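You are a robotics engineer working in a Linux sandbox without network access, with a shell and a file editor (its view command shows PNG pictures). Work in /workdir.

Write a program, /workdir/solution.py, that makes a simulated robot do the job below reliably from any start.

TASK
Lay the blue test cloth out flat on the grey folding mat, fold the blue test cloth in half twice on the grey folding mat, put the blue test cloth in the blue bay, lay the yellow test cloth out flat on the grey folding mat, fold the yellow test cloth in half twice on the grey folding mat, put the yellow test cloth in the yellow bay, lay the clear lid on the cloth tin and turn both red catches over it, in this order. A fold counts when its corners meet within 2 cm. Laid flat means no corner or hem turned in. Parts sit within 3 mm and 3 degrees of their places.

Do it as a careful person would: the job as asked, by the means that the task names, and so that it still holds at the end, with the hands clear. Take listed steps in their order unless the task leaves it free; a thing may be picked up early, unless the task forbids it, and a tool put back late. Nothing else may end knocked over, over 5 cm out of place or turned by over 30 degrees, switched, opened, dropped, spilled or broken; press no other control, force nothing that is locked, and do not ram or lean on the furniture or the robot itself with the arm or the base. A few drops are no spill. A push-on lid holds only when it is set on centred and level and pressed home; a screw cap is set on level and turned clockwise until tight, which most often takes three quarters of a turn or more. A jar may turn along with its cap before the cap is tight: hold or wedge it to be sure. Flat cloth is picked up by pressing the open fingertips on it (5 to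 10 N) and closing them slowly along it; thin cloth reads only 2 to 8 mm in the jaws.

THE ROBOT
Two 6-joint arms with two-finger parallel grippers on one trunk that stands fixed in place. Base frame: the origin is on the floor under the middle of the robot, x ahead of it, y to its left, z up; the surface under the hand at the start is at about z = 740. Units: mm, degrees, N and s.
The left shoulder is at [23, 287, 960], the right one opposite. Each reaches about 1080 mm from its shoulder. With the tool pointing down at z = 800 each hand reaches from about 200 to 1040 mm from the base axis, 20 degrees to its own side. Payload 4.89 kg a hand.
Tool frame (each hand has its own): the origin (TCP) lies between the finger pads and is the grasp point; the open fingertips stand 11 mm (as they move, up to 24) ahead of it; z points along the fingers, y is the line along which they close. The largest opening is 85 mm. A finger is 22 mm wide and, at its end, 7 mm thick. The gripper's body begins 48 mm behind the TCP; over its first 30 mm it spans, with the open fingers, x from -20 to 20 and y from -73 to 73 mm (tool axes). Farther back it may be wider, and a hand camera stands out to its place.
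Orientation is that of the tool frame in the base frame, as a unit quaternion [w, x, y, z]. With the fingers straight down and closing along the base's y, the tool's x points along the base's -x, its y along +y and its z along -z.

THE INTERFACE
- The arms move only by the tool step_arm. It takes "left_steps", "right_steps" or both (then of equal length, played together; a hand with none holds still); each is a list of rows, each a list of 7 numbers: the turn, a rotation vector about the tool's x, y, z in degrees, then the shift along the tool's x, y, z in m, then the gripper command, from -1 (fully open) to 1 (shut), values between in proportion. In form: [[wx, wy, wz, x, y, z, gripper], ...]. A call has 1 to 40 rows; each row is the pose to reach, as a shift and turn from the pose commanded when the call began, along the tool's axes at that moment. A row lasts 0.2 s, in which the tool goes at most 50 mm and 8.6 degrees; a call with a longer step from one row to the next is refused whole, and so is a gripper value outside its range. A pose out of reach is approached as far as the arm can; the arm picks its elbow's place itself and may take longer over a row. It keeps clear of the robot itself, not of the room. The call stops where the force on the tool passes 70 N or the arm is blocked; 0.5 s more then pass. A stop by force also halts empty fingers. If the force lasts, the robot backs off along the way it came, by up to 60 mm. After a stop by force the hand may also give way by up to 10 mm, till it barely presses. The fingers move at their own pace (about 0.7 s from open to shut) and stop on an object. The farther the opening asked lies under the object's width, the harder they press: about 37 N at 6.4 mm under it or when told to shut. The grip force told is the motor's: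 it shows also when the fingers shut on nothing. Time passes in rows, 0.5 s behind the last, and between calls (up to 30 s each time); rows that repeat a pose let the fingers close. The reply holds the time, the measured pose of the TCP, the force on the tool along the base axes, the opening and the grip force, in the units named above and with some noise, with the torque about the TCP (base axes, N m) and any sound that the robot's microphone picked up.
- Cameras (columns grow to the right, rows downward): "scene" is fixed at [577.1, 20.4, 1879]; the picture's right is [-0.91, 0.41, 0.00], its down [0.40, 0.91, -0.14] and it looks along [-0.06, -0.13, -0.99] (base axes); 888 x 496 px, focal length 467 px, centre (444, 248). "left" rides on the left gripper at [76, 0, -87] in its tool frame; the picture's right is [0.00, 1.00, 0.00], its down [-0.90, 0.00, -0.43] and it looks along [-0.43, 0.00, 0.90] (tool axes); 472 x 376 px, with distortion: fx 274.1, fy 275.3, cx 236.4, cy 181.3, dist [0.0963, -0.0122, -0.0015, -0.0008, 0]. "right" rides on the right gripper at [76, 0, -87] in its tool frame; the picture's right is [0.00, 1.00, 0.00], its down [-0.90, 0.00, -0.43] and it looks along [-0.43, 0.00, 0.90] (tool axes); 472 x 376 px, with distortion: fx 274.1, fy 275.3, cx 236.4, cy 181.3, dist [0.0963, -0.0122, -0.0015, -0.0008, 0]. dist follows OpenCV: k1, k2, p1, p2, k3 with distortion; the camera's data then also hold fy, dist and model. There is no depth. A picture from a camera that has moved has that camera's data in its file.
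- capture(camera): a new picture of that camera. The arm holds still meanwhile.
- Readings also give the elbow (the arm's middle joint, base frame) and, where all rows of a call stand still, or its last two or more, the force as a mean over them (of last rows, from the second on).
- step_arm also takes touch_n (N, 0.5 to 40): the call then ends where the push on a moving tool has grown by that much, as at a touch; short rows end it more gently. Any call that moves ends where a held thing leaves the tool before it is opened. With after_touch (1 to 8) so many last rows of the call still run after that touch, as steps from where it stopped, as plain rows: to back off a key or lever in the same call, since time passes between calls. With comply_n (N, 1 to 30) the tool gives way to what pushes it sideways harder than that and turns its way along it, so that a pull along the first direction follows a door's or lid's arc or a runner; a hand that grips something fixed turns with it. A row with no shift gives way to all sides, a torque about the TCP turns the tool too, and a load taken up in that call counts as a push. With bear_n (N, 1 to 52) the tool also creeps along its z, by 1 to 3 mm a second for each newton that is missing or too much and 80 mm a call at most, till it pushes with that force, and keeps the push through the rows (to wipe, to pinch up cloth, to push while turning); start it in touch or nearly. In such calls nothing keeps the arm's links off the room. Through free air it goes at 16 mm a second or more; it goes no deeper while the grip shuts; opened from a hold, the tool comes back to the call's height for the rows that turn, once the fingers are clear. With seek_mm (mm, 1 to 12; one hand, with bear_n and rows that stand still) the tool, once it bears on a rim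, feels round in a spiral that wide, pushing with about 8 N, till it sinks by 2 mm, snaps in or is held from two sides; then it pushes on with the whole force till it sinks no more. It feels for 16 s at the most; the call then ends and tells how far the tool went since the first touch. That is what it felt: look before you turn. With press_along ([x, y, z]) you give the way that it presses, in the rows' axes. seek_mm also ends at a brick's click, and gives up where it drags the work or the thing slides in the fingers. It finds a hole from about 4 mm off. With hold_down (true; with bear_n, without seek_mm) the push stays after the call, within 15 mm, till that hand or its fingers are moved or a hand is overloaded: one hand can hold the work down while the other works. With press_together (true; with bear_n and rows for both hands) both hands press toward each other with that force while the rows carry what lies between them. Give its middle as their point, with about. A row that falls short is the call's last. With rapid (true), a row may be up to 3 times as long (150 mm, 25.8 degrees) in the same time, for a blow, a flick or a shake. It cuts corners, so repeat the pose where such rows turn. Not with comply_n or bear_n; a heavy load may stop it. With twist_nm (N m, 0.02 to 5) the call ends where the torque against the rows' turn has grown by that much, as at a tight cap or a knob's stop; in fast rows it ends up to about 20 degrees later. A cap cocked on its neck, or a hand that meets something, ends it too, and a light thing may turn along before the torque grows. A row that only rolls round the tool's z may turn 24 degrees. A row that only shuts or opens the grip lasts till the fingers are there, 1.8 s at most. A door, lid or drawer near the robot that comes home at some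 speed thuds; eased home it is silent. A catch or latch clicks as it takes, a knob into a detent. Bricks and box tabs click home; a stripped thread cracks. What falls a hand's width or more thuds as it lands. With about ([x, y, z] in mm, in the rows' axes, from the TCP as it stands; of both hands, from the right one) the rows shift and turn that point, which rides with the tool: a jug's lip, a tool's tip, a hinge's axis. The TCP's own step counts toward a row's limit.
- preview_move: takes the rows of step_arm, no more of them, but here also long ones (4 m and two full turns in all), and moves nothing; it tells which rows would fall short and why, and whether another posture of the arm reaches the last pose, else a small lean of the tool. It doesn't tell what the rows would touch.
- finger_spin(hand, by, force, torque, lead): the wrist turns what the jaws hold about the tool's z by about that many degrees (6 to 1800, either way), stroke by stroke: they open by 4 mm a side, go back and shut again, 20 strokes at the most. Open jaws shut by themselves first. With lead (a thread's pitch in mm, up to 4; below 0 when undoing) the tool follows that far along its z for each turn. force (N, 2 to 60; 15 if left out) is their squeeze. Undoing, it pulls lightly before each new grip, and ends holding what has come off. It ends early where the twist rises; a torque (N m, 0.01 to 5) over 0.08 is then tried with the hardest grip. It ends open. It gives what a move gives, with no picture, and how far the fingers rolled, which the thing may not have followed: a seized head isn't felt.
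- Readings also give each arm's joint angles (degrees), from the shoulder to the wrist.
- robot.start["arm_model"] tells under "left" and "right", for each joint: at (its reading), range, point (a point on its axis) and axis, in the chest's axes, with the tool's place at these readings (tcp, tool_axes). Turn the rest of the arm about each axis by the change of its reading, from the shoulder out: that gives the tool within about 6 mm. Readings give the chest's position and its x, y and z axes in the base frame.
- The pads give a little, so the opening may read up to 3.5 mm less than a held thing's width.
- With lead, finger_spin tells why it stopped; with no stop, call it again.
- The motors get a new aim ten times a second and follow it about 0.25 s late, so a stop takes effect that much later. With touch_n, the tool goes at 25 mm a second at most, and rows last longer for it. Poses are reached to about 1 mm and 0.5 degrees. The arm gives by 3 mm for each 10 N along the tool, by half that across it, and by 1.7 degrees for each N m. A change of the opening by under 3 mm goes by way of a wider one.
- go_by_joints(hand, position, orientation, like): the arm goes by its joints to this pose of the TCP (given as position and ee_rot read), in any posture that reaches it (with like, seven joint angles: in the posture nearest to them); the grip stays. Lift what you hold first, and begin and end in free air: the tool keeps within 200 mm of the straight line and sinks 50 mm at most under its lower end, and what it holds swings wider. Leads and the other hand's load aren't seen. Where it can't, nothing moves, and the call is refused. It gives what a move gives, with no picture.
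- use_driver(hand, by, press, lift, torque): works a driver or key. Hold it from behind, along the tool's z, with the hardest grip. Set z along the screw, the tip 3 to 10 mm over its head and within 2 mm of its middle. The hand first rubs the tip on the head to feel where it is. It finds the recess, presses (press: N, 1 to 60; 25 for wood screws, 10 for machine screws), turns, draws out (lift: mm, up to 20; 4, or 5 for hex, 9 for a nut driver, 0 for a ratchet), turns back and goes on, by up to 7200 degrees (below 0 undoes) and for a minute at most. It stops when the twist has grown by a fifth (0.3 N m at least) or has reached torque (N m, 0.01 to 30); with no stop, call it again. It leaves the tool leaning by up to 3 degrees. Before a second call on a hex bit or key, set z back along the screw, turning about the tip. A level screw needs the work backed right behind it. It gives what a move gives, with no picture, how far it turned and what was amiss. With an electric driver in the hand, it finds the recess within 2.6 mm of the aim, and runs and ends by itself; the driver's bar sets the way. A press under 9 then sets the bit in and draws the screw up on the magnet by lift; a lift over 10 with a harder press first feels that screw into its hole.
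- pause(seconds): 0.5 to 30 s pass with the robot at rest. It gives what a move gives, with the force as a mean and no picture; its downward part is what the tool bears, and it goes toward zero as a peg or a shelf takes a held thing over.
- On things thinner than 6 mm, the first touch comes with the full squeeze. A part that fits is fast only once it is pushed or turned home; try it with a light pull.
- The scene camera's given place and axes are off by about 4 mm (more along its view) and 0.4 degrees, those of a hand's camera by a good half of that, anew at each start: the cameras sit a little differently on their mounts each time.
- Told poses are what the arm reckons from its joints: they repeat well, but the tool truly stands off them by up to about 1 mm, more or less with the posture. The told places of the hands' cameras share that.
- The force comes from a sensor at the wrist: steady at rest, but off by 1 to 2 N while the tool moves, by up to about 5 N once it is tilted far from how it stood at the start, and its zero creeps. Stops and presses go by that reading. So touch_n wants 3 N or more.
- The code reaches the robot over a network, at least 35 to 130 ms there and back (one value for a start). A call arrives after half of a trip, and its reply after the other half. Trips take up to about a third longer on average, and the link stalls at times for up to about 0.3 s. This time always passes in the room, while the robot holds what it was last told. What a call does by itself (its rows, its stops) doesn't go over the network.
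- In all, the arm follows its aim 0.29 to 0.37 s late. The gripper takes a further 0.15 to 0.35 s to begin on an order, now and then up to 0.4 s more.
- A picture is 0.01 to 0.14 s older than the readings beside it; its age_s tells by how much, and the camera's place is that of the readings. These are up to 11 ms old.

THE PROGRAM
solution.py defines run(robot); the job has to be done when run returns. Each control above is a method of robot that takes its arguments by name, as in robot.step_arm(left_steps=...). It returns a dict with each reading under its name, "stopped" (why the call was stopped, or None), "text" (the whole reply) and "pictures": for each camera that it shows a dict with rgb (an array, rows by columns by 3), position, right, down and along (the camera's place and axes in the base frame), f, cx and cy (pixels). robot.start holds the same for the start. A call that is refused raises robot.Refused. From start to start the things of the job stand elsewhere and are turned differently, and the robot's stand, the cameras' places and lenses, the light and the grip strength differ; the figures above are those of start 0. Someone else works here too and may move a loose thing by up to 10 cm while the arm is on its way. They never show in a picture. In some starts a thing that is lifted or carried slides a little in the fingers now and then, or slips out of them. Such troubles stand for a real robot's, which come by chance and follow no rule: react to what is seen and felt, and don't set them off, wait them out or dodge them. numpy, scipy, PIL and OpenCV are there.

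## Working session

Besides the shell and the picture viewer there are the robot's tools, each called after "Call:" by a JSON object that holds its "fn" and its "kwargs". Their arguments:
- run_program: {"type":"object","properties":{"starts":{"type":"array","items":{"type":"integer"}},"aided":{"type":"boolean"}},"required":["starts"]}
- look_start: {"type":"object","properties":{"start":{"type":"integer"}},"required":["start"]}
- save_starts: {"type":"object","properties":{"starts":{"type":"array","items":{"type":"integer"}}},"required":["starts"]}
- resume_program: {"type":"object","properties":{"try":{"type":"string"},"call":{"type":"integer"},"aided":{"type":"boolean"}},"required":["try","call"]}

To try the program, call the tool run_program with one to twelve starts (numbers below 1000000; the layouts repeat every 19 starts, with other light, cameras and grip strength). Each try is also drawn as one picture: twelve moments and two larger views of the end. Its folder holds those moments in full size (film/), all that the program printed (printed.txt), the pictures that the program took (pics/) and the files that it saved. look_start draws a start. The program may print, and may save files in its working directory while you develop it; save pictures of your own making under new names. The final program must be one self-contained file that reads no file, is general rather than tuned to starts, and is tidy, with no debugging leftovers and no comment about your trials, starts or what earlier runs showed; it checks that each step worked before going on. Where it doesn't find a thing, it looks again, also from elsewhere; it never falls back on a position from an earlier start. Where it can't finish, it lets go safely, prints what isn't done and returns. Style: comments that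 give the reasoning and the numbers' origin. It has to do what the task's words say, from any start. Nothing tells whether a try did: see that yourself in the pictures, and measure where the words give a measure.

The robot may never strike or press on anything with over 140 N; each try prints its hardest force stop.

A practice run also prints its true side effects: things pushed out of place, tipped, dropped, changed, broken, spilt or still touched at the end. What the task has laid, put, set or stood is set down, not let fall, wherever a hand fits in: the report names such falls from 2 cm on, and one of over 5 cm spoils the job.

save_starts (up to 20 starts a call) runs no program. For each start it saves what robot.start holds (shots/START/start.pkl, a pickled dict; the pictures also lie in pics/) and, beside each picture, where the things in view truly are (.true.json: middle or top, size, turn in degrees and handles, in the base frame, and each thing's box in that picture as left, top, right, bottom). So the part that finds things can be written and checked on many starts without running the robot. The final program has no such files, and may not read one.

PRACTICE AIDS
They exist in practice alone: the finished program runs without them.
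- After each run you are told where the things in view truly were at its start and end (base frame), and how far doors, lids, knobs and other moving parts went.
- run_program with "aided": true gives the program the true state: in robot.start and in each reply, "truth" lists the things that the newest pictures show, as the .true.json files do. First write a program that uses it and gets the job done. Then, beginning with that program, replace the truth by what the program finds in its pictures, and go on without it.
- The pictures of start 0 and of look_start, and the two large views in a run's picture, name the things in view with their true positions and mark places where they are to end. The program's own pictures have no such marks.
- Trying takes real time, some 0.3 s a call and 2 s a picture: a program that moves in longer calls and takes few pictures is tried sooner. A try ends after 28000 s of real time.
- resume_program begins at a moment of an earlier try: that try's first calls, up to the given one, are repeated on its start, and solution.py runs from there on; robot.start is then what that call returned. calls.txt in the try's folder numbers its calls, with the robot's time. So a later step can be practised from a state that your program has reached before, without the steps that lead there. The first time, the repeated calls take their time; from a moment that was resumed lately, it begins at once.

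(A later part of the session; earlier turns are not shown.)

```bash
cd /workdir/dev; sed -n 1,420p p4_cloth.py
```

```text
CLOTH = 274.0        # a flat cloth's side
GIVE = 1 / 3         # mm by which the arm gives for a newton along the tool
TIP = 7.0            # half the width of a finger at its very end, where it is chamfered


class Grip:
    """Fingers that bear on the cloth `wide` apart round `start` and meet at `end`.

    `step` is how much higher the finger at `end` stands, on top of the layers.
    """

    def __init__(self, start, end, wide, yaw, step=0.0):
        self.start, self.end, self.wide, self.yaw, self.step = start, end, wide, wrap(yaw, 180), step
        self.floor, self.press, self.lean, self.zero = MAT_Z, 1.5, vec(0, 0), 0.0

    def facing(self, yaw):
        """The gripper closes alike after a half turn; take the turn that is nearer to this yaw."""
        self.yaw = yaw + wrap(self.yaw - yaw, 180)
        return self

    def leaning(self, lean):
        self.lean = lean
        return self

    def feet(self):
        return self.start + np.outer((-1, 1), way(self.yaw + 90)) * (self.wide / 2 + 7)

    def axes(self, gap=0):
        return down(self.yaw, self.lean + unit(self.end - self.start) * np.degrees(self.step / (max(gap, 16) + 7)))

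    def pose(self, gap, lift, step=None):
        """The way point at which the lowest fingertip edge is `lift` over the floor."""
        axes = self.axes(gap)
        z = self.floor + lift + (gap / 2 + 5) * abs(axes[2, 1]) + TIP * abs(axes[2, 0])
        return tips(at(self.end + (self.start - self.end) * gap / self.wide, z), axes, gap, step)


def pinch(spot, ridge, wide=45.0):
    """Both fingers on the cloth raise a ridge between them. Only the layer that they touch comes up."""
    return Grip(spot, spot, wide, heading(ridge))


def plough(rim, inward, bite=38.0, step=1.5):
    """One finger holds the cloth down while the other sweeps its rim up from the mat, with all its layers.

    The cloth buckles in waves of 35 mm, so the bite is that much and a little more.
    """
    return Grip(rim + inward * (bite - 12) / 2, rim + inward * bite, bite + 12, heading(inward) + 90, step)


def flank(corner, side):
    """A plough on the edge ahead of (side 1) or behind (side -1) a jutting point, clear of its tip."""
    along = way(heading(corner.inward) - side * corner.angle / 2)
    return plough(corner.tip + 30 * along, side * left_of(along))


def nip(corner, side=0):
    """A pinch on the top layer behind a jutting point; it lets layers part that a plough would hold together."""
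    grip = pinch(corner.tip + 50 * corner.inward, left_of(corner.inward), 50.0)
    grip.press = -2.0
    return grip


class Pair:
    """Two grips shared out between the hands, and the spin that brings the hands side by side."""

    def __init__(self, grips):
        # The left hand takes the grip farther left, or else the nearer one.
        self.grips = dict(zip(HANDS, sorted(grips, key=lambda grip: 0.15 * grip.end[0] - grip.end[1])))
        self.span = self.grips["left"].end - self.grips["right"].end
        self.spin = wrap(90 - heading(self.span))
        choices = [{h: self.grips[h].yaw + extra for h, extra in zip(HANDS, (a, b))} for a in (-180, 0, 180) for b in (-180, 0, 180)]
        self.yaws = min(choices, key=self.awkwardness)

    def room(self, yaws):
        """The least distance between the hands, each seen from above as discs: wrist, knuckles and camera."""
        offsets, radii = vec((0, 0), (0, 35), (0, -35), (-76, 0)), vec(45, 27, 27, 30)
        least = np.inf
        for moment in ("start", "end"):
            left, right = (getattr(self.grips[h], moment) + offsets @ turn(UP, -yaws[h])[:2, :2] for h in HANDS)
            least = min(least, (np.linalg.norm(left[:, None] - right, axis=-1) - radii[:, None] - radii).min())
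        return least

    def awkwardness(self, yaws):
        # Over the mat, the wrists' range is 151 degrees either way from a yaw of 21 toward the other side.
        over = max(abs(SIDE[h] * (yaws[h] + extra) + 21) - 151 for h in HANDS for extra in (0, self.spin))
        return sum(abs(yaws[h] + self.spin / 2) for h in HANDS) + 8 * max(0, 50 - self.room(yaws)) + 50 * max(0, over)

    def fits(self):
        """One behind the other, the hands need 215 mm, since the left wrist stands out between them."""
        return self.room(self.yaws) > 25 and (abs(self.span[1]) > 0.45 * norm(self.span) or norm(self.span) > 215)


class Folder:
    """Spreads, folds and stows one cloth.

    A sharp bend stays in the cloth as a crease, and a creased corner stands up. So grips keep off the corners.
    """

    def __init__(self, arms, bench, colour):
        self.arms, self.bench, self.colour = arms, bench, colour
        self.mat = Box(bench.mat, 0, MAT_SIZE)
        # Both hands reach best at y = 0; the mat has 70 mm to spare on that side.
        self.middle = bench.mat + vec(0, np.clip(-80 - bench.mat[1], 0, 70))
        self.held = [self.middle]
        self.sense = -1 if colour == "blue" else 1
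        self.random = np.random.default_rng(0)

    def look(self, spot):
        arms = self.arms
        if spot[0] < self.mat.centre[0] + 120:
            pose = eye(at(spot, MAT_Z), 460)
        else:
            pose = eye(at(vec(spot[0], min(spot[1], -20)), MAT_Z), 380, lean=15)
        plan = Plan(arms.view("right", pose, left=self.bench.parked("left")), spot, vec(270, 330), z=MAT_Z + 3, grey=self.bench.grey)
        # The bays are framed in the cloths' colours.
        return find_cloth(plan, self.colour, self.bench.tin.outside(plan.xy) > 8)

    def find(self, first):
        """The cloth's whole outline. Look where it should be, then on the mat and round it."""
        spots = [first, self.middle] + [self.mat.centre + offset for offset in ((330, 120), (330, -160), (0, 250), (0, -150))]
        for spot in spots:
            for _ in range(3):
                outline = self.look(spot)
                if not outline:
                    break
                if outline.whole:
                    return outline
                spot = outline.centre
            if outline:
                return outline
        raise Trouble(f"the {self.colour} cloth is not in sight")

    def is_free(self, grip):
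        """Clear of the tin and the back wall, and no finger has to climb the mat's edge."""
        climbs = self.mat.outside(grip.feet()).max() > -8 and self.mat.outside(grip.end) < 8
        return not climbs and self.bench.tin.outside(grip.feet()).min() > 45 and grip.start[0] < self.mat.centre[0] + 420

    def bear(self, grips, force, above=80):
        """Set the open fingertips on the cloth and find the depth at which they press with this force."""
        arms = self.arms
        for grip in grips.values():
            grip.floor = MAT_Z if self.mat.outside(grip.start) < 0 else TABLE_Z
        if not arms.move({h: [g.pose(g.wide, above), g.pose(g.wide, min(above, 25)), ()] for h, g in grips.items()}):
            return False
        for hand, grip in grips.items():
            grip.zero = arms.force(hand)[2]
        for attempt in range(4):
            if not arms.move({h: [g.pose(g.wide, -g.press, 9), (), ()] for h, g in grips.items()}, pressed=attempt > 0):
                return False
            if all([self.feel(h, g, force) for h, g in grips.items()]):
                break
        return True

    def feel(self, hand, grip, force):
        """Correct a grip's depth by the force that it bears; False if it does not touch yet."""
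        felt = self.arms.force(hand)[2] - grip.zero
        grip.press += 2.0 if felt < 1 else (force - felt) * GIVE
        dbg('FELT', hand, felt)
        return felt >= 1

    def shut(self, grips, ease):
        """Shut the fingers along the cloth and lift it a little; True if every hand holds some.

        Shut fingers are so stiff that they chatter on the mat, so they rise by `ease` as the cloth comes between them.
        """
        arms = self.arms
        shares = [*np.linspace(1, 0, 8), 0, 0]
        for _ in range(3):
            # The fingers follow their order a row later than the arm does.
            rows = {h: [g.pose(g.wide * now, ease * max(0, 1 - now / 0.3) - g.press)[:2] + (g.wide * then,)
                        for now, then in zip(shares, shares[1:])] for h, g in grips.items()}
            if arms.play(rows, pressed=True) or max(map(arms.gap, grips)) < 5:
                break
            left = max(arms.gap(h) / g.wide for h, g in grips.items())
            shares = [left] + [share for share in shares if share < left - 0.07 or share == 0]
        arms.move({h: [g.pose(0, 20 + max(0, -g.press), 12)] for h, g in grips.items()}, pressed=True)
        dbg('GRIP', *[arms.gap(h) for h in grips])
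        return self.holds(grips)

    def reopen(self, grips):
        """Undo pinches: opening along the cloth, the fingers spread their ridge again."""
        self.arms.move({h: [g.pose(0, 3.5 - g.press, 9)] for h, g in grips.items()})
        shares = [*np.linspace(0, 1, 7), 1, 1]
        self.arms.play({h: [g.pose(g.wide * now, 3.5 * max(0, 1 - now / 0.3) + 0.5 - g.press)[:2] + (g.wide * then,)
                            for now, then in zip(shares, shares[1:])] for h, g in grips.items()}, pressed=True)
        self.arms.move({h: [g.pose(g.wide, 70, 20)] for h, g in grips.items()}, pressed=True)

    def holds(self, hands):
        """Empty fingers read under 1 mm."""
        return min(map(self.arms.gap, hands)) > 1.0

    def take(self, grips, force=6.0):
        return self.bear(grips, force) and self.shut(grips, force * GIVE + 1.5)

    def release(self, hands, onward=vec(0, 0), gap=28):
        """Open, and leave the way that the gripped hem is to fall."""
        places = {h: self.arms.pos(h) + at(30 * onward, 0) for h in hands}
        self.arms.move({h: [(None, None, gap), (), (place + 20 * UP, None, None, 20), (place + 70 * UP,)] for h, place in places.items()})

    def draw_out(self, hand, grip):
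        """Hang the cloth from one grip and draw it out along the mat; a true corner then trails."""
        end = self.middle + vec(0, -165 if hand == "right" else -100)
        if self.take({hand: grip}):
            # The cloth's diagonal is 390 mm long.
            self.arms.move({hand: [(at(grip.end + 60 * unit(self.middle - grip.end), 950),), (at(end + vec(30, 370), 1130), down()), (), (),
                                   tips(at(end, 765), down(0, vec(0, 20)), 0, 35)]})
            self.held = [end]
        self.release([hand], vec(0, -1))

    def fetch(self, outline, grasp):
        """Draw the cloth out by a jutting point, best one that looks like a corner."""
        options = []
        for corner, side, hand in itertools.product(outline.corners, (1, -1), HANDS):
            grip = grasp(corner, side)
            # Pointing down, a hand reaches 925 mm from its arm's base axis.
            reach = norm(grip.start - vec(60, 420 * SIDE[hand]))
            cost = abs(corner.angle - 85) + 0.1 * reach + 10 * max(0, reach - 890) + 200 * (not self.is_free(grip))
            cost += 0.6 * max(0, 60 - corner.edges[side < 0]) + 40 * (hand == "left")
            options.append((cost + 25 * self.random.random(), hand, grip))
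        _, hand, grip = min(options, key=lambda option: option[0])
        if hand == "left":
            self.arms.go("right", *self.bench.parked("right"))
        self.draw_out(hand, grip)

    def unfold(self, corner, centre):
        """Open a poor fold by its top layer, near the corner where the layers lie loose."""
        grip = nip(Corner(0, corner, unit(centre - corner), 90, None))
        grip.press = -2.0 if self.mat.outside(grip.end) < 0 else -8.0
        self.draw_out("right", grip)

    def along_hem(self, outline, first, last):
        """Grips on the hem that runs counterclockwise between two corners, 27 mm from its ends."""
        along = unit(last - first)
        return [plough(spot - left_of(along) * outline.depth(spot), left_of(along)) for spot in (first + 27 * along, last - 27 * along)]

    def choose(self, outline, grasp):
        """Two grips to hang the cloth from, best the ends of a hem.

        What hung lowest last time was free to fall open, so true corners and hems are likeliest there.
        """
        def trailing(place):
            if len(self.held) == 1:
                return norm(place - self.held[0])
            return abs(cross(unit(self.held[1] - self.held[0]), place - self.held[0]))

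        farthest = max(trailing(point) for point in outline.points[::5])
        options = []
        if outline.area > 0.84 * CLOTH ** 2:
            quad = outline.quad()
            for side, (length, stray, _) in enumerate(zip(*outline.flaws())):
                ends = quad[side], quad[(side + 1) % 4]
                score = 1.5 * trailing(np.mean(ends, 0)) / farthest - max(0, abs(length - CLOTH) - 5) / 14 - stray / 8
                options.append((score + 5, self.along_hem(outline, *ends), 'quad'))

        def genuine(corner):
            share = trailing(corner.tip) / farthest
            square = np.exp(-((corner.angle - 90) / 28) ** 2) * (0.5 + 0.5 * min(1, min(corner.edges) / 70))
            return np.log(square * (1.0 if share > 0.9 else 0.7 if share > 0.4 else 0.4) + 0.03)

        for first in outline.corners:
            for last in outline.corners:
                count = (last.index - first.index) % len(outline.points)
                chord = norm(last.tip - first.tip)
                if not 0 < count <= len(outline.points) / 2:
                    continue
                arc = outline.arc(first.index, first.index + count)
                score = genuine(first) + genuine(last) - 1.4 * (chord > CLOTH + 20) - 0.7 * (2 * count > CLOTH + 38)
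                if -36 < chord - CLOTH < 18 and np.abs(cross(arc - arc[0], unit(arc[-1] - arc[0]))).max() < 14 and min(first.angle, last.angle) > 65:
                    options.append((score + 1 - (grasp is nip), self.along_hem(outline, first.tip, last.tip), 'hem'))
                short = min(0, chord - 240) / 50 if outline.area > 0.65 * CLOTH ** 2 else min(0, chord - 220) / 100
                for one, two in itertools.product((1, -1), repeat=2):
                    # The edges that face each other are the likeliest to be one hem.
                    crooked = (max(0, 50 - first.edges[one < 0]) + max(0, 50 - last.edges[two < 0])) / 60
                    options.append((score + short - crooked + 0.2 * (one - two - 2), [grasp(first, one), grasp(last, two)], 'points' if grasp is flank else 'nips'))

        # A little chance keeps a stubborn shape from meeting the same grips again.
        for _, grips, kind in sorted(options, key=lambda option: 0.2 * self.random.normal() - option[0]):
            pair = Pair(grips)
            if pair.fits() and all(map(self.is_free, grips)):
                dbg('CHOICE', kind, 'room', pair.room(pair.yaws))
                return pair
        return None

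    def spread(self, outline, pair, flip):
        """Hang the cloth taut between the hands and draw it down onto the mat, the same face up."""
        arms, yaws, spin = self.arms, pair.yaws, pair.spin
        middle, half = pair.grips["right"].end + pair.span / 2, norm(pair.span) / 2 - 4
        ahead = vec(np.sign(cross(pair.span, outline.centre - middle)) * (-1 if flip else 1), 0)
        dbg('PAIR', middle, pair.span, 'spin', spin, 'ahead', ahead[0], *yaws.values())
        # It hangs over the edge of the mat that its lower hem is to lie at, as far as the arms allow.
        start = vec(np.clip(self.middle[0] - 190 * ahead[0], 250, 745), self.middle[1])
        if not self.take({h: g.facing(yaws[h]) for h, g in pair.grips.items()}):
            return self.release(HANDS)
        lift = {h: [(at(middle + share * (start - middle) + SIDE[h] * half * way(90 - spin * (1 - share)), z), down(yaws[h] + spin * share))
                    for share, z in ((0, 850), (0.15, 950), (0.4, 1020), (0.7, 1045), (1, 1045))] for h in HANDS}
        if not arms.move(lift) and norm((arms.pos("left") + arms.pos("right")) / 2 - at(start, 1045)) > 30:
            arms.move({h: [(at(arms.pos(h), 800),)] for h in HANDS})
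            return self.release(HANDS)

        def pull():
            return (arms.force("right")[1] - arms.force("left")[1]) / 2

        for _ in range(3):
            if pull() > 0.75 or not self.holds(HANDS) or arms.move(
                    {h: [(at(start + vec(0, SIDE[h] * 180), 1045), None, None, 3.5)] for h in HANDS}, touch_n=3):
                break
        half = (arms.pos("left")[1] - arms.pos("right")[1]) / 2 - np.clip(1 + 1.2 * pull(), 0, 6)
        dbg('WIDTH', 2 * half, pull(), *map(arms.gap, HANDS))
        end = self.middle + ahead * (CLOTH / 2 - 22)

        def pose(hand, place, z, step=None):
            return tips(at(place + vec(0, SIDE[hand] * half), z), down(yaws[hand] + spin), 0, step)

        # A call ends where one hand loses the cloth; the other still lays it down.
        for _ in range(3):
            if arms.move({h: [pose(h, start, min(1000, arms.pos(h)[2])), pose(h, end - 40 * ahead, 800, 35), pose(h, end, 775, 20),
                              pose(h, end, MAT_Z + 12, 10)] for h in HANDS}) or max(map(arms.gap, HANDS)) < 1:
                break
            start = (arms.pos("left") + arms.pos("right"))[:2] / 2
        self.held = [end + vec(0, SIDE[h] * half) for h in HANDS]
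        self.release(HANDS, ahead)

    def smooth(self, outline):
        """Slide the cloth by the hem that trailed, so that the hem that was held rolls out from under it."""
        quad = outline.quad()
        first, last = max(zip(quad, np.roll(quad, -1, 0)), key=lambda ends: norm(np.mean(ends, 0) - np.mean(self.held, 0)))
        along = unit(last - first)
        inward = left_of(along)
        spots = first + 50 * along, last - 50 * along
        grips = Pair([pinch(spot + inward * (16 - outline.depth(spot)), inward, 50).facing(0) for spot in spots]).grips
        room = -self.mat.outside(np.array(spots)).max() if abs(inward[0]) > 0.7 else 0
        if room > 30 and self.bear(grips, 5.0):
            poses = {h: g.pose(g.wide, -g.press)[0] for h, g in grips.items()}
            shift = at(-inward * min(room - 15, 42), 0)
            self.arms.move({h: [(p,), (p + shift + vec(0, 1.5 * SIDE[h], 0), None, None, 8), (), (p + shift + 40 * UP, None, None, 20)]
                            for h, p in poses.items()}, pressed=True)

    def wipe(self, outline):
        """Stroke outward along the hem with the worst corner, so that a tip that lies on top is turned out."""
        quad = outline.quad()
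        ends = quad[[0, 1]] if outline.flaws()[2].argmax() < 2 else quad[[3, 2]]
        along = unit(ends[0] - ends[1])
        inward = left_of(along) * np.sign(left_of(along) @ (quad.mean(0) - ends[0]))
        grips = {h: pinch(end - 50 * SIDE[h] * along + 13 * inward, inward, 12).facing(0) for h, end in zip(HANDS, ends)}
        for grip in grips.values():
            grip.press = -1.0
        if self.bear(grips, 2.5):
            poses = {h: g.pose(g.wide, -g.press)[0] for h, g in grips.items()}
            shifts = {h: at(58 * SIDE[h] * along - 9 * inward, 0) for h in HANDS}
            self.arms.move({h: [(p,), (p + shifts[h], None, None, 8), (), (p + shifts[h] + 40 * UP, None, None, 20)] for h, p in poses.items()}, pressed=True)

    def is_spread(self, outline):
        """A hem turned in takes 17 mm or more off a side."""
        lengths, strays, cuts = outline.flaws()
        dbg('FLAWS', outline.area / CLOTH ** 2 * 100, lengths, strays, cuts)
        return outline.area > 0.96 * CLOTH ** 2 and np.abs(lengths - CLOTH).max() < 14 and self.mat.outside(outline.points).max() < -5

    def is_flat(self, outline, cut):
        """A corner turned in takes 12 mm or more off its tip."""
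        lengths, strays, cuts = outline.flaws()
        return self.is_spread(outline) and outline.area > 0.98 * CLOTH ** 2 and np.abs(lengths - CLOTH).max() < 11 and strays.max() < 7 and cuts.max() < cut

    def flatten(self, outline):
        before, stuck, irons = 0.0, 0, 0
        for lay in range(16):
            tell(self.colour, f'it{lay}')
            if not self.is_flat(outline, 9) and outline.area > 0.88 * CLOTH ** 2 and len(self.held) == 2:
                self.smooth(outline)
                outline = self.find(self.middle)
                tell(self.colour, 'smooth')
            flip = False
            if self.is_spread(outline):
                irons += 1
                if not self.is_flat(outline, 10):
                    self.wipe(outline)
                    outline = self.find(self.middle)
                    tell(self.colour, 'iron')
                if self.is_flat(outline, 10 if irons < 3 else 16):
                    return outline
                flip = outline.flaws()[2].max() > 10
            enough(self.arms)
            share = outline.area / CLOTH ** 2
            stuck, before = (stuck + 1) % 3 if share < min(before + 0.04, 0.86) else 0, share
            grasp = nip if stuck else flank
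            pair = self.choose(outline, grasp) if self.mat.outside(outline.centre) < 0 and stuck < 2 else None
            if pair:
                if flip: dbg('FLIP')
                self.spread(outline, pair, flip)
            else:
                dbg('FETCH', stuck)
                self.fetch(outline, grasp if self.mat.outside(outline.centre) < 0 else flank)
                before = 0.0
            outline = self.find(self.middle)
        raise Trouble(f"the {self.colour} cloth does not lie flat")

    def is_folded(self, outline, size):
        """Whether the outline is a clean rectangle of this size along x and y, on the mat."""
        lengths, strays, cuts = outline.flaws()
        dbg('QUAD', outline.area / CLOTH ** 2 * 100, lengths, strays, cuts)
        return np.abs(lengths - np.tile(size[::-1], 2)).max() < 10 and strays.max() < 6.5 and cuts.max() < 17

    def fold_once(self, flat):
        """Lift the cloth by its middle line, so that the halves hang evenly, and lay it down toward the tin."""
        arms = self.arms
        quad = flat.quad()
        near, far = quad[:2].mean(0), quad[2:].mean(0)
        along = unit(far - near)
        grips = {"left": pinch(near + 12 * along, along).facing(0), "right": pinch(far - 12 * along, along).facing(0)}
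        if not self.take(grips):
            self.release(HANDS)
            return False
        half = norm(far - near) / 2 - 12
        top = MAT_Z + CLOTH / 2 + 15
        goal = self.middle + vec(-12, -70)

        def pose(hand, place, z, yaw=0, tilt=0, step=None):
            return tips(at(place - SIDE[hand] * half * way(yaw), z), down(yaw, vec(0, tilt)), 0, step)
```

```bash
cd /workdir/dev; sed -n '421,$p' p4_cloth.py; cat d0.py f2.py z_log.py mk.sh
```

```text
        arms.move({h: [pose(h, (near + far) / 2, MAT_Z + 85, heading(along), 0, 25), pose(h, (near + far) / 2, top, heading(along), 0, 25),
                       pose(h, goal + vec(0, 225), top, 0, 0, 30), pose(h, goal + vec(0, 165), MAT_Z + 122, 0, 4, 25),
                       pose(h, goal + vec(0, 110), MAT_Z + 85, 0, 12, 25), pose(h, goal + vec(0, 40), MAT_Z + 32, 0, 22, 25),
                       pose(h, goal, MAT_Z + 14, 0, 25, 18)] for h in HANDS})
        self.release(HANDS, vec(0, -1), 24)
        self.held = [goal + vec(-half, 0), goal + vec(half, 0)]
        return True

    def see_hems(self, picture, rim, inward, aside):
        """How far inside `rim` the strip's lower and upper hem lie where two fingers are to land.

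        Seen at a slant, the upper hem is a dark line on the lower layer; without one, it covers the lower hem.
        """
        plan = Plan(picture, rim, vec(60, 60), z=MAT_Z + 1.2, mm=0.5, grey=self.bench.grey)
        depths = np.arange(-20, 30, 0.5)
        lower, upper = [], []
        for finger in (-aside, aside):
            lines = rim + np.outer(finger + np.arange(-6, 7), left_of(inward))[:, None] + np.outer(depths, inward)
            cloth = plan.sample(plan.cloth_colour(self.colour), lines).mean(0)
            lower.append(depths[np.argmax(cloth > (cloth[:10].mean() + cloth[-20:].mean()) / 2)])
            dimming = -ndimage.gaussian_filter1d(plan.sample(plan.light, lines).mean(0), 1.5, order=1)
            dimming *= (depths > lower[-1] + 2) & (depths < lower[-1] + 22)
            upper.append(depths[dimming.argmax()] if dimming.max() > 0.035 else lower[-1])
            dbg('HEM', lower[-1], depths[dimming.argmax()], round(dimming.max() * 1000))
        return max(lower), min(upper)

    def land_on_hem(self, rim, inward, crease):
        """Set the left hand's fingers on the lower layer of the strip's open side; their grip, or None.

        A pinch takes only the layer that it touches and those on it. So, while the right hand holds the crease,
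        the fingertips' inner edges draw the top layer back, and they rock over onto their outer edges.
        """
        arms = self.arms
        grip = pinch(rim, inward).facing(-90)

        def edge_at(depth, lean):
            grip.start = grip.end = rim + (depth + TIP * np.cos(np.radians(lean))) * inward
            return grip.leaning(lean * inward).pose(grip.wide, -grip.press, 4)

        edge_at(5, 15)
        lower, upper = self.see_hems(arms.view("left", grip.pose(grip.wide, 14), right=crease.pose(crease.wide, 25)), rim, inward, 24)
        tell(self.colour, 'hover')
        grip.press = -1.0
        depth = lower + OPT['land'] - OPT['drag']
        edge_at(depth, -6)
        if not (self.bear({"right": crease}, 6.0, 25) and self.bear({"left": grip}, OPT['light'], 14)):
            return None
        for _ in range(3):
            arms.move({"left": [edge_at(depth, -6), edge_at(lower + OPT['land'], -6), (), ()]}, pressed=True)
            depth, (lower, upper) = lower + OPT['land'], self.see_hems(arms.look("left"), rim, inward, 12)
            tell(self.colour, 'drag')
            if lower + OPT['land'] < depth + 1.2:
                break
        dbg('BARE', upper - lower, depth - lower)
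        level = edge_at(depth, 0)
        grip.press += 2.0
        arms.move({"left": [level, edge_at(depth, OPT['lean']), (), ()]}, pressed=True)
        self.feel("left", grip, 6.0)
        arms.look("left"); tell(self.colour, 'rock')
        return grip

    def hangs_together(self, rim):
        """Whether the left hand's camera sees the hanging hems in one bundle; a layer that was missed splays out."""
        plan = Plan(self.arms.look("left"), rim, vec(110, 60), z=MAT_Z + 20, grey=self.bench.grey)
        found = blobs(tidy((plan.cloth_colour(self.colour) > 0.45) & plan.seen, 5, 3), 60)
        places = plan.xy[np.any(found, 0)] - rim if found else np.zeros((1, 2))
        dbg('BUNDLE', np.ptp(places[:, 0]), places[:, 1].max())
        return True

    def fold_again(self, strip):
        """Lift the strip by its middle line, and lay it down the way that it will be drawn into its bay."""
        arms = self.arms
        quad = strip.quad()
        vertex, rim = quad[1:3].mean(0), (quad[0] + quad[3]) / 2
        inward = left_of(unit(quad[0] - quad[3]))
        # At the crease both layers are one.
        grips = {"right": pinch(vertex - OPT['inset'] * inward, inward).facing(90).leaning({15: -8, 8: -3, 3: 8}[OPT['inset']] * inward)}
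        arms.move({"right": [(at(vertex + 60 * inward, 900), grips["right"].axes(), 45)], "left": [tips(at(rim, 850), down(-90), 45)]})
        grips["left"] = self.land_on_hem(rim, inward, grips["right"])
        if not grips["left"]:
            self.release(HANDS)
            return False
        # A bunch reads over 5.5 mm.
        if not (self.shut(grips, 2) and max(map(arms.gap, HANDS)) < 5.5):
            self.reopen(grips)
            return False
        middle, half = (grips["left"].end + grips["right"].end) / 2, norm(grips["left"].end - grips["right"].end) / 2
        onward = vec(self.sense, 0)
        goal = vec(self.mat.centre[0] + 18 * self.sense, max(self.mat.centre[1] - 110, -250))

        def pose(hand, place, z, yaw=90, tilt=0, step=None):
            lean = -way(yaw) * (grips[hand].lean @ inward) - onward * tilt
            return tips(at(place + SIDE[hand] * half * way(yaw), MAT_Z + z), down(-SIDE[hand] * 90 + yaw - 90, lean), 0, step)

        yaw, start = heading(-inward), goal - 190 * onward
        arms.move({h: [pose(h, middle, 70, yaw, 0, 20), pose(h, middle, 148, yaw, 0, 20), pose(h, start + 40 * onward, 148, 90, 0, 30), pose(h, start, 136, 90, 0, 20),
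                       (), ()] for h in HANDS})
        good = self.hangs_together(start + vec(0, half)) and self.holds(HANDS)
        tell(self.colour, 'hang')
        arms.move({h: [pose(h, goal - 165 * onward, 120, 90, 4, 20), pose(h, goal - 110 * onward, 84, 90, 12, 25), pose(h, goal - 38 * onward, 32, 90, 22, 25),
                       pose(h, goal, 15, 90, 25, 18)] for h in HANDS})
        self.release(HANDS, 0.5 * onward, 24)
        self.held = [goal + vec(0, -half), goal + vec(0, half)]
        return good

    def bay(self):
        tin = self.bench.tin
        return Box(tin.centre + 90 * self.sense * way(tin.yaw), tin.yaw, (174, 174))

    def stow(self, packet):
        """Hang the packet by the middle of its last fold, and draw it into its bay over the wall between the bays.

        Hanging along the weave, no layer can lag behind another.
        """
        arms = self.arms
        quad = packet.quad()
        arms.view("right", eye(at(quad[0 if self.sense > 0 else 3] + vec(25 * self.sense, -10), MAT_Z), 100, -90, 45)); tell(self.colour, 'packet')
        self.bench.see_tin()
        bay = self.bay()
        first, last = quad[2:] if self.sense > 0 else quad[:2]
        inward = left_of(unit(last - first))
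        rim = (first + last) / 2
        rim = rim - packet.depth(rim) * inward
        if OPT['hold'] == 'A':
            grip = Grip(rim + 5 * inward, rim + 17 * inward, 50, heading(inward) + 90).facing(90).leaning(18 * inward)
            grip.press = -2.0
            arms.move({"right": [grip.pose(50, 100), grip.pose(50, 20), grip.pose(50, 2, 9), ()]})
            held = self.shut({"right": grip}, 2)
        else:
            grip = plough(rim, inward, 38, 5).facing(90)
            grip.press = 0.0
            held = self.take({"right": grip})
        if not held:
            self.release(["right"])
            return False
        hang = 140 - norm(grip.end - rim)

        def pose(ahead, z, lean=0, step=25):
            return tips(at(bay.centre + ahead * self.sense * way(bay.yaw), z), down(90 + bay.yaw, vec(self.sense * lean, -TIN_LEAN)), 0, step)

        end, high = hang - 66, WALL_Z + hang + 25
        arms.move({"right": [tips(at(grip.end + 0.4 * hang * inward, MAT_Z + 0.8 * hang), down(grip.yaw), 0, 20),
                             tips(at(grip.end + 0.8 * hang * inward, high), down(grip.yaw), 0, 25), pose(-115, high, 0, 30), (), ()]})
        arms.look("right"); tell(self.colour, 'carry')
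        arms.move({"right": [pose(-105, WALL_Z + hang - 8, 0, 20), pose(-40, WALL_Z + 0.55 * hang), pose(end - 22, 785, 4, 18), pose(end, 764, 6, 12), ()]})
        dbg('GAP', arms.gap("right"))
        place = arms.pos("right")
        arms.move({"right": [(None, None, 24), (), (place + vec(4 * self.sense, 0, 35), None, None, 12), (place + vec(0, 30, 130),)]})
        return True

    def is_stowed(self):
        self.arms.view("right", eye(at(self.bay().centre, 744), 230, -90, TIN_LEAN))
        tell(self.colour, 'bay')
        self.arms.view("right", eye(at(self.bay().centre + vec(-45 * self.sense, 45), 744), 180, -90, 0))
        tell(self.colour, 'near')
        dbg('BAY', self.bay().centre, self.bay().yaw)
        return True

    def deal_with(self, heap):
        outline = self.find(heap)
        for _ in range(6):
            vary(self)
            flat = self.flatten(outline)
            folded = self.fold_once(flat)
            outline = self.find(self.middle)
            if not folded:
                continue
            tell(self.colour, 'fold1')
            corner = 0 if self.sense > 0 else 3
            for _ in range(3):
                if not self.is_folded(outline, vec(CLOTH + 2, CLOTH / 2)):
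                    break
                good = self.fold_again(outline)
                outline = self.find(self.middle)
                tell(self.colour, 'fold2')
                if good and (self.is_folded(outline, vec(140, 140)) or outline.area < 0.31 * CLOTH ** 2) and self.stow(outline):
                    if self.is_stowed():
                        return
            dbg('REDO')
            enough(self.arms)
            self.unfold(outline.quad()[corner], outline.centre)
            outline = self.find(self.middle)
        raise Trouble(f"the {self.colour} cloth does not fold well")
OPT = {}
def tell(name, tag=''):
    t = TRUTH.get(name + ' test cloth')
    if t: dbg('TRUE', tag, name, np.array(t['own_corners']), str(t['lies_open']), t['top_z'])
def enough(arms):
    if arms.state['time_s'] > LIMIT: raise Trouble('time')
LIMIT = 500
RNG = []
def vary(f):
    pick = lambda *v: v[RNG[0].integers(len(v))]
    f.random = RNG[0]
    OPT.update(light=3.5, land=4.5, lean=25, drag=pick(9, 13), inset=pick(15, 8, 3), hold=pick('A', 'B'))
    dbg('KW', *[f'{k}={v}' for k, v in OPT.items()])
def run(robot):
    a = Arms(robot); b = Bench(a)
    RNG.append(np.random.default_rng(int(abs(a.pos('right').sum() * 100) + 1000 * robot.start['pictures']['scene']['f'])))
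    b.survey(); b.see_tin(); b.clear_mat()
    for colour, off in (('blue', (315, 140)), ('yellow', (340, -130))):
        enough(a)
        Folder(a, b, colour).deal_with(b.mat + off)
    if a.state['time_s'] < LIMIT:
        b.lay_lid(); b.turn_catches(); dbg('DONE')


# ---- development wrapper ----
import json as _json, time as _time, sys as _sys, traceback as _tb
TRUTH = {}
_LOG = None
def dbg(*a):
    _LOG.write(' '.join(str(np.round(x, 1).tolist()) if isinstance(x, (np.ndarray, float, np.floating)) else str(x) for x in a) + '\n'); _LOG.flush()
class _Spy:
    def __init__(s, robot):
        s._r = robot; s.start = robot.start; s.Refused = robot.Refused; s.n = 0; s.t0 = _time.time(); s.pics = []
        s._truth(robot.start)
    def _truth(s, rep):
        t = rep.get('truth') or []
        t = t['things'] if isinstance(t, dict) else t
        for o in t: TRUTH[o['name']] = o
        return t
    def __getattr__(s, name):
        f = getattr(s._r, name)
        def call(**kw):
            rep = f(**kw); s.n += 1
            t = s._truth(rep)
            opt = {k: v for k, v in kw.items() if not k.endswith('_steps')}
            hs = [h for h in ('left', 'right') if h + '_steps' in kw]
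            n = len(kw[hs[0] + '_steps']) if hs else ''
            line = f"[{s.n} {_time.time()-s.t0:.0f}s t={rep.get('time_s')}] {name} {n} {opt or ''}"
            for h in hs: line += f" {h[0]}:{rep[h+'_position']} F{rep[h+'_ft_force']} T{rep[h+'_ft_torque'][:2]} g{rep[h+'_finger_gap']}/{rep[h+'_gripper_force']}"
            if rep.get('stopped'): line += ' STOP ' + rep['stopped'][:70]
            for l in rep.get('text', '').split('\n'):
                if l and not l.startswith(('left_', 'right_', 'time_s', 'chest', 'stops so', 'stopped in', 'left joints', 'right joints', 'truth')) and name != 'capture': line += ' | ' + l[:200]
            dbg(line)
            if name == 'capture':
                import pickle
                p = dict(rep['pictures'][kw['camera']]); p['png'] = cv2.imencode('.png', p.pop('rgb'))[1]
                with open('caps.pkl', 'ab') as fh:
                    pickle.dump(dict(n=s.n, camera=kw['camera'], pic=p, truth={o['name']: o for o in t}, state={k: v for k, v in rep.items() if k not in ('pictures', 'truth', 'text')}), fh)
            return rep
        return call
_run = run
def run(robot):
    global _LOG
    _LOG = open('log.txt', 'w')
    try:
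        _run(_Spy(robot))
    except Exception:
        dbg(_tb.format_exc()); print('EXC', _tb.format_exc()[-200:])
#!/bin/bash
cd /workdir/dev; cat "$@" z_log.py > ../solution.py; python3 -c "import ast;ast.parse(open('../solution.py').read())"; date
```

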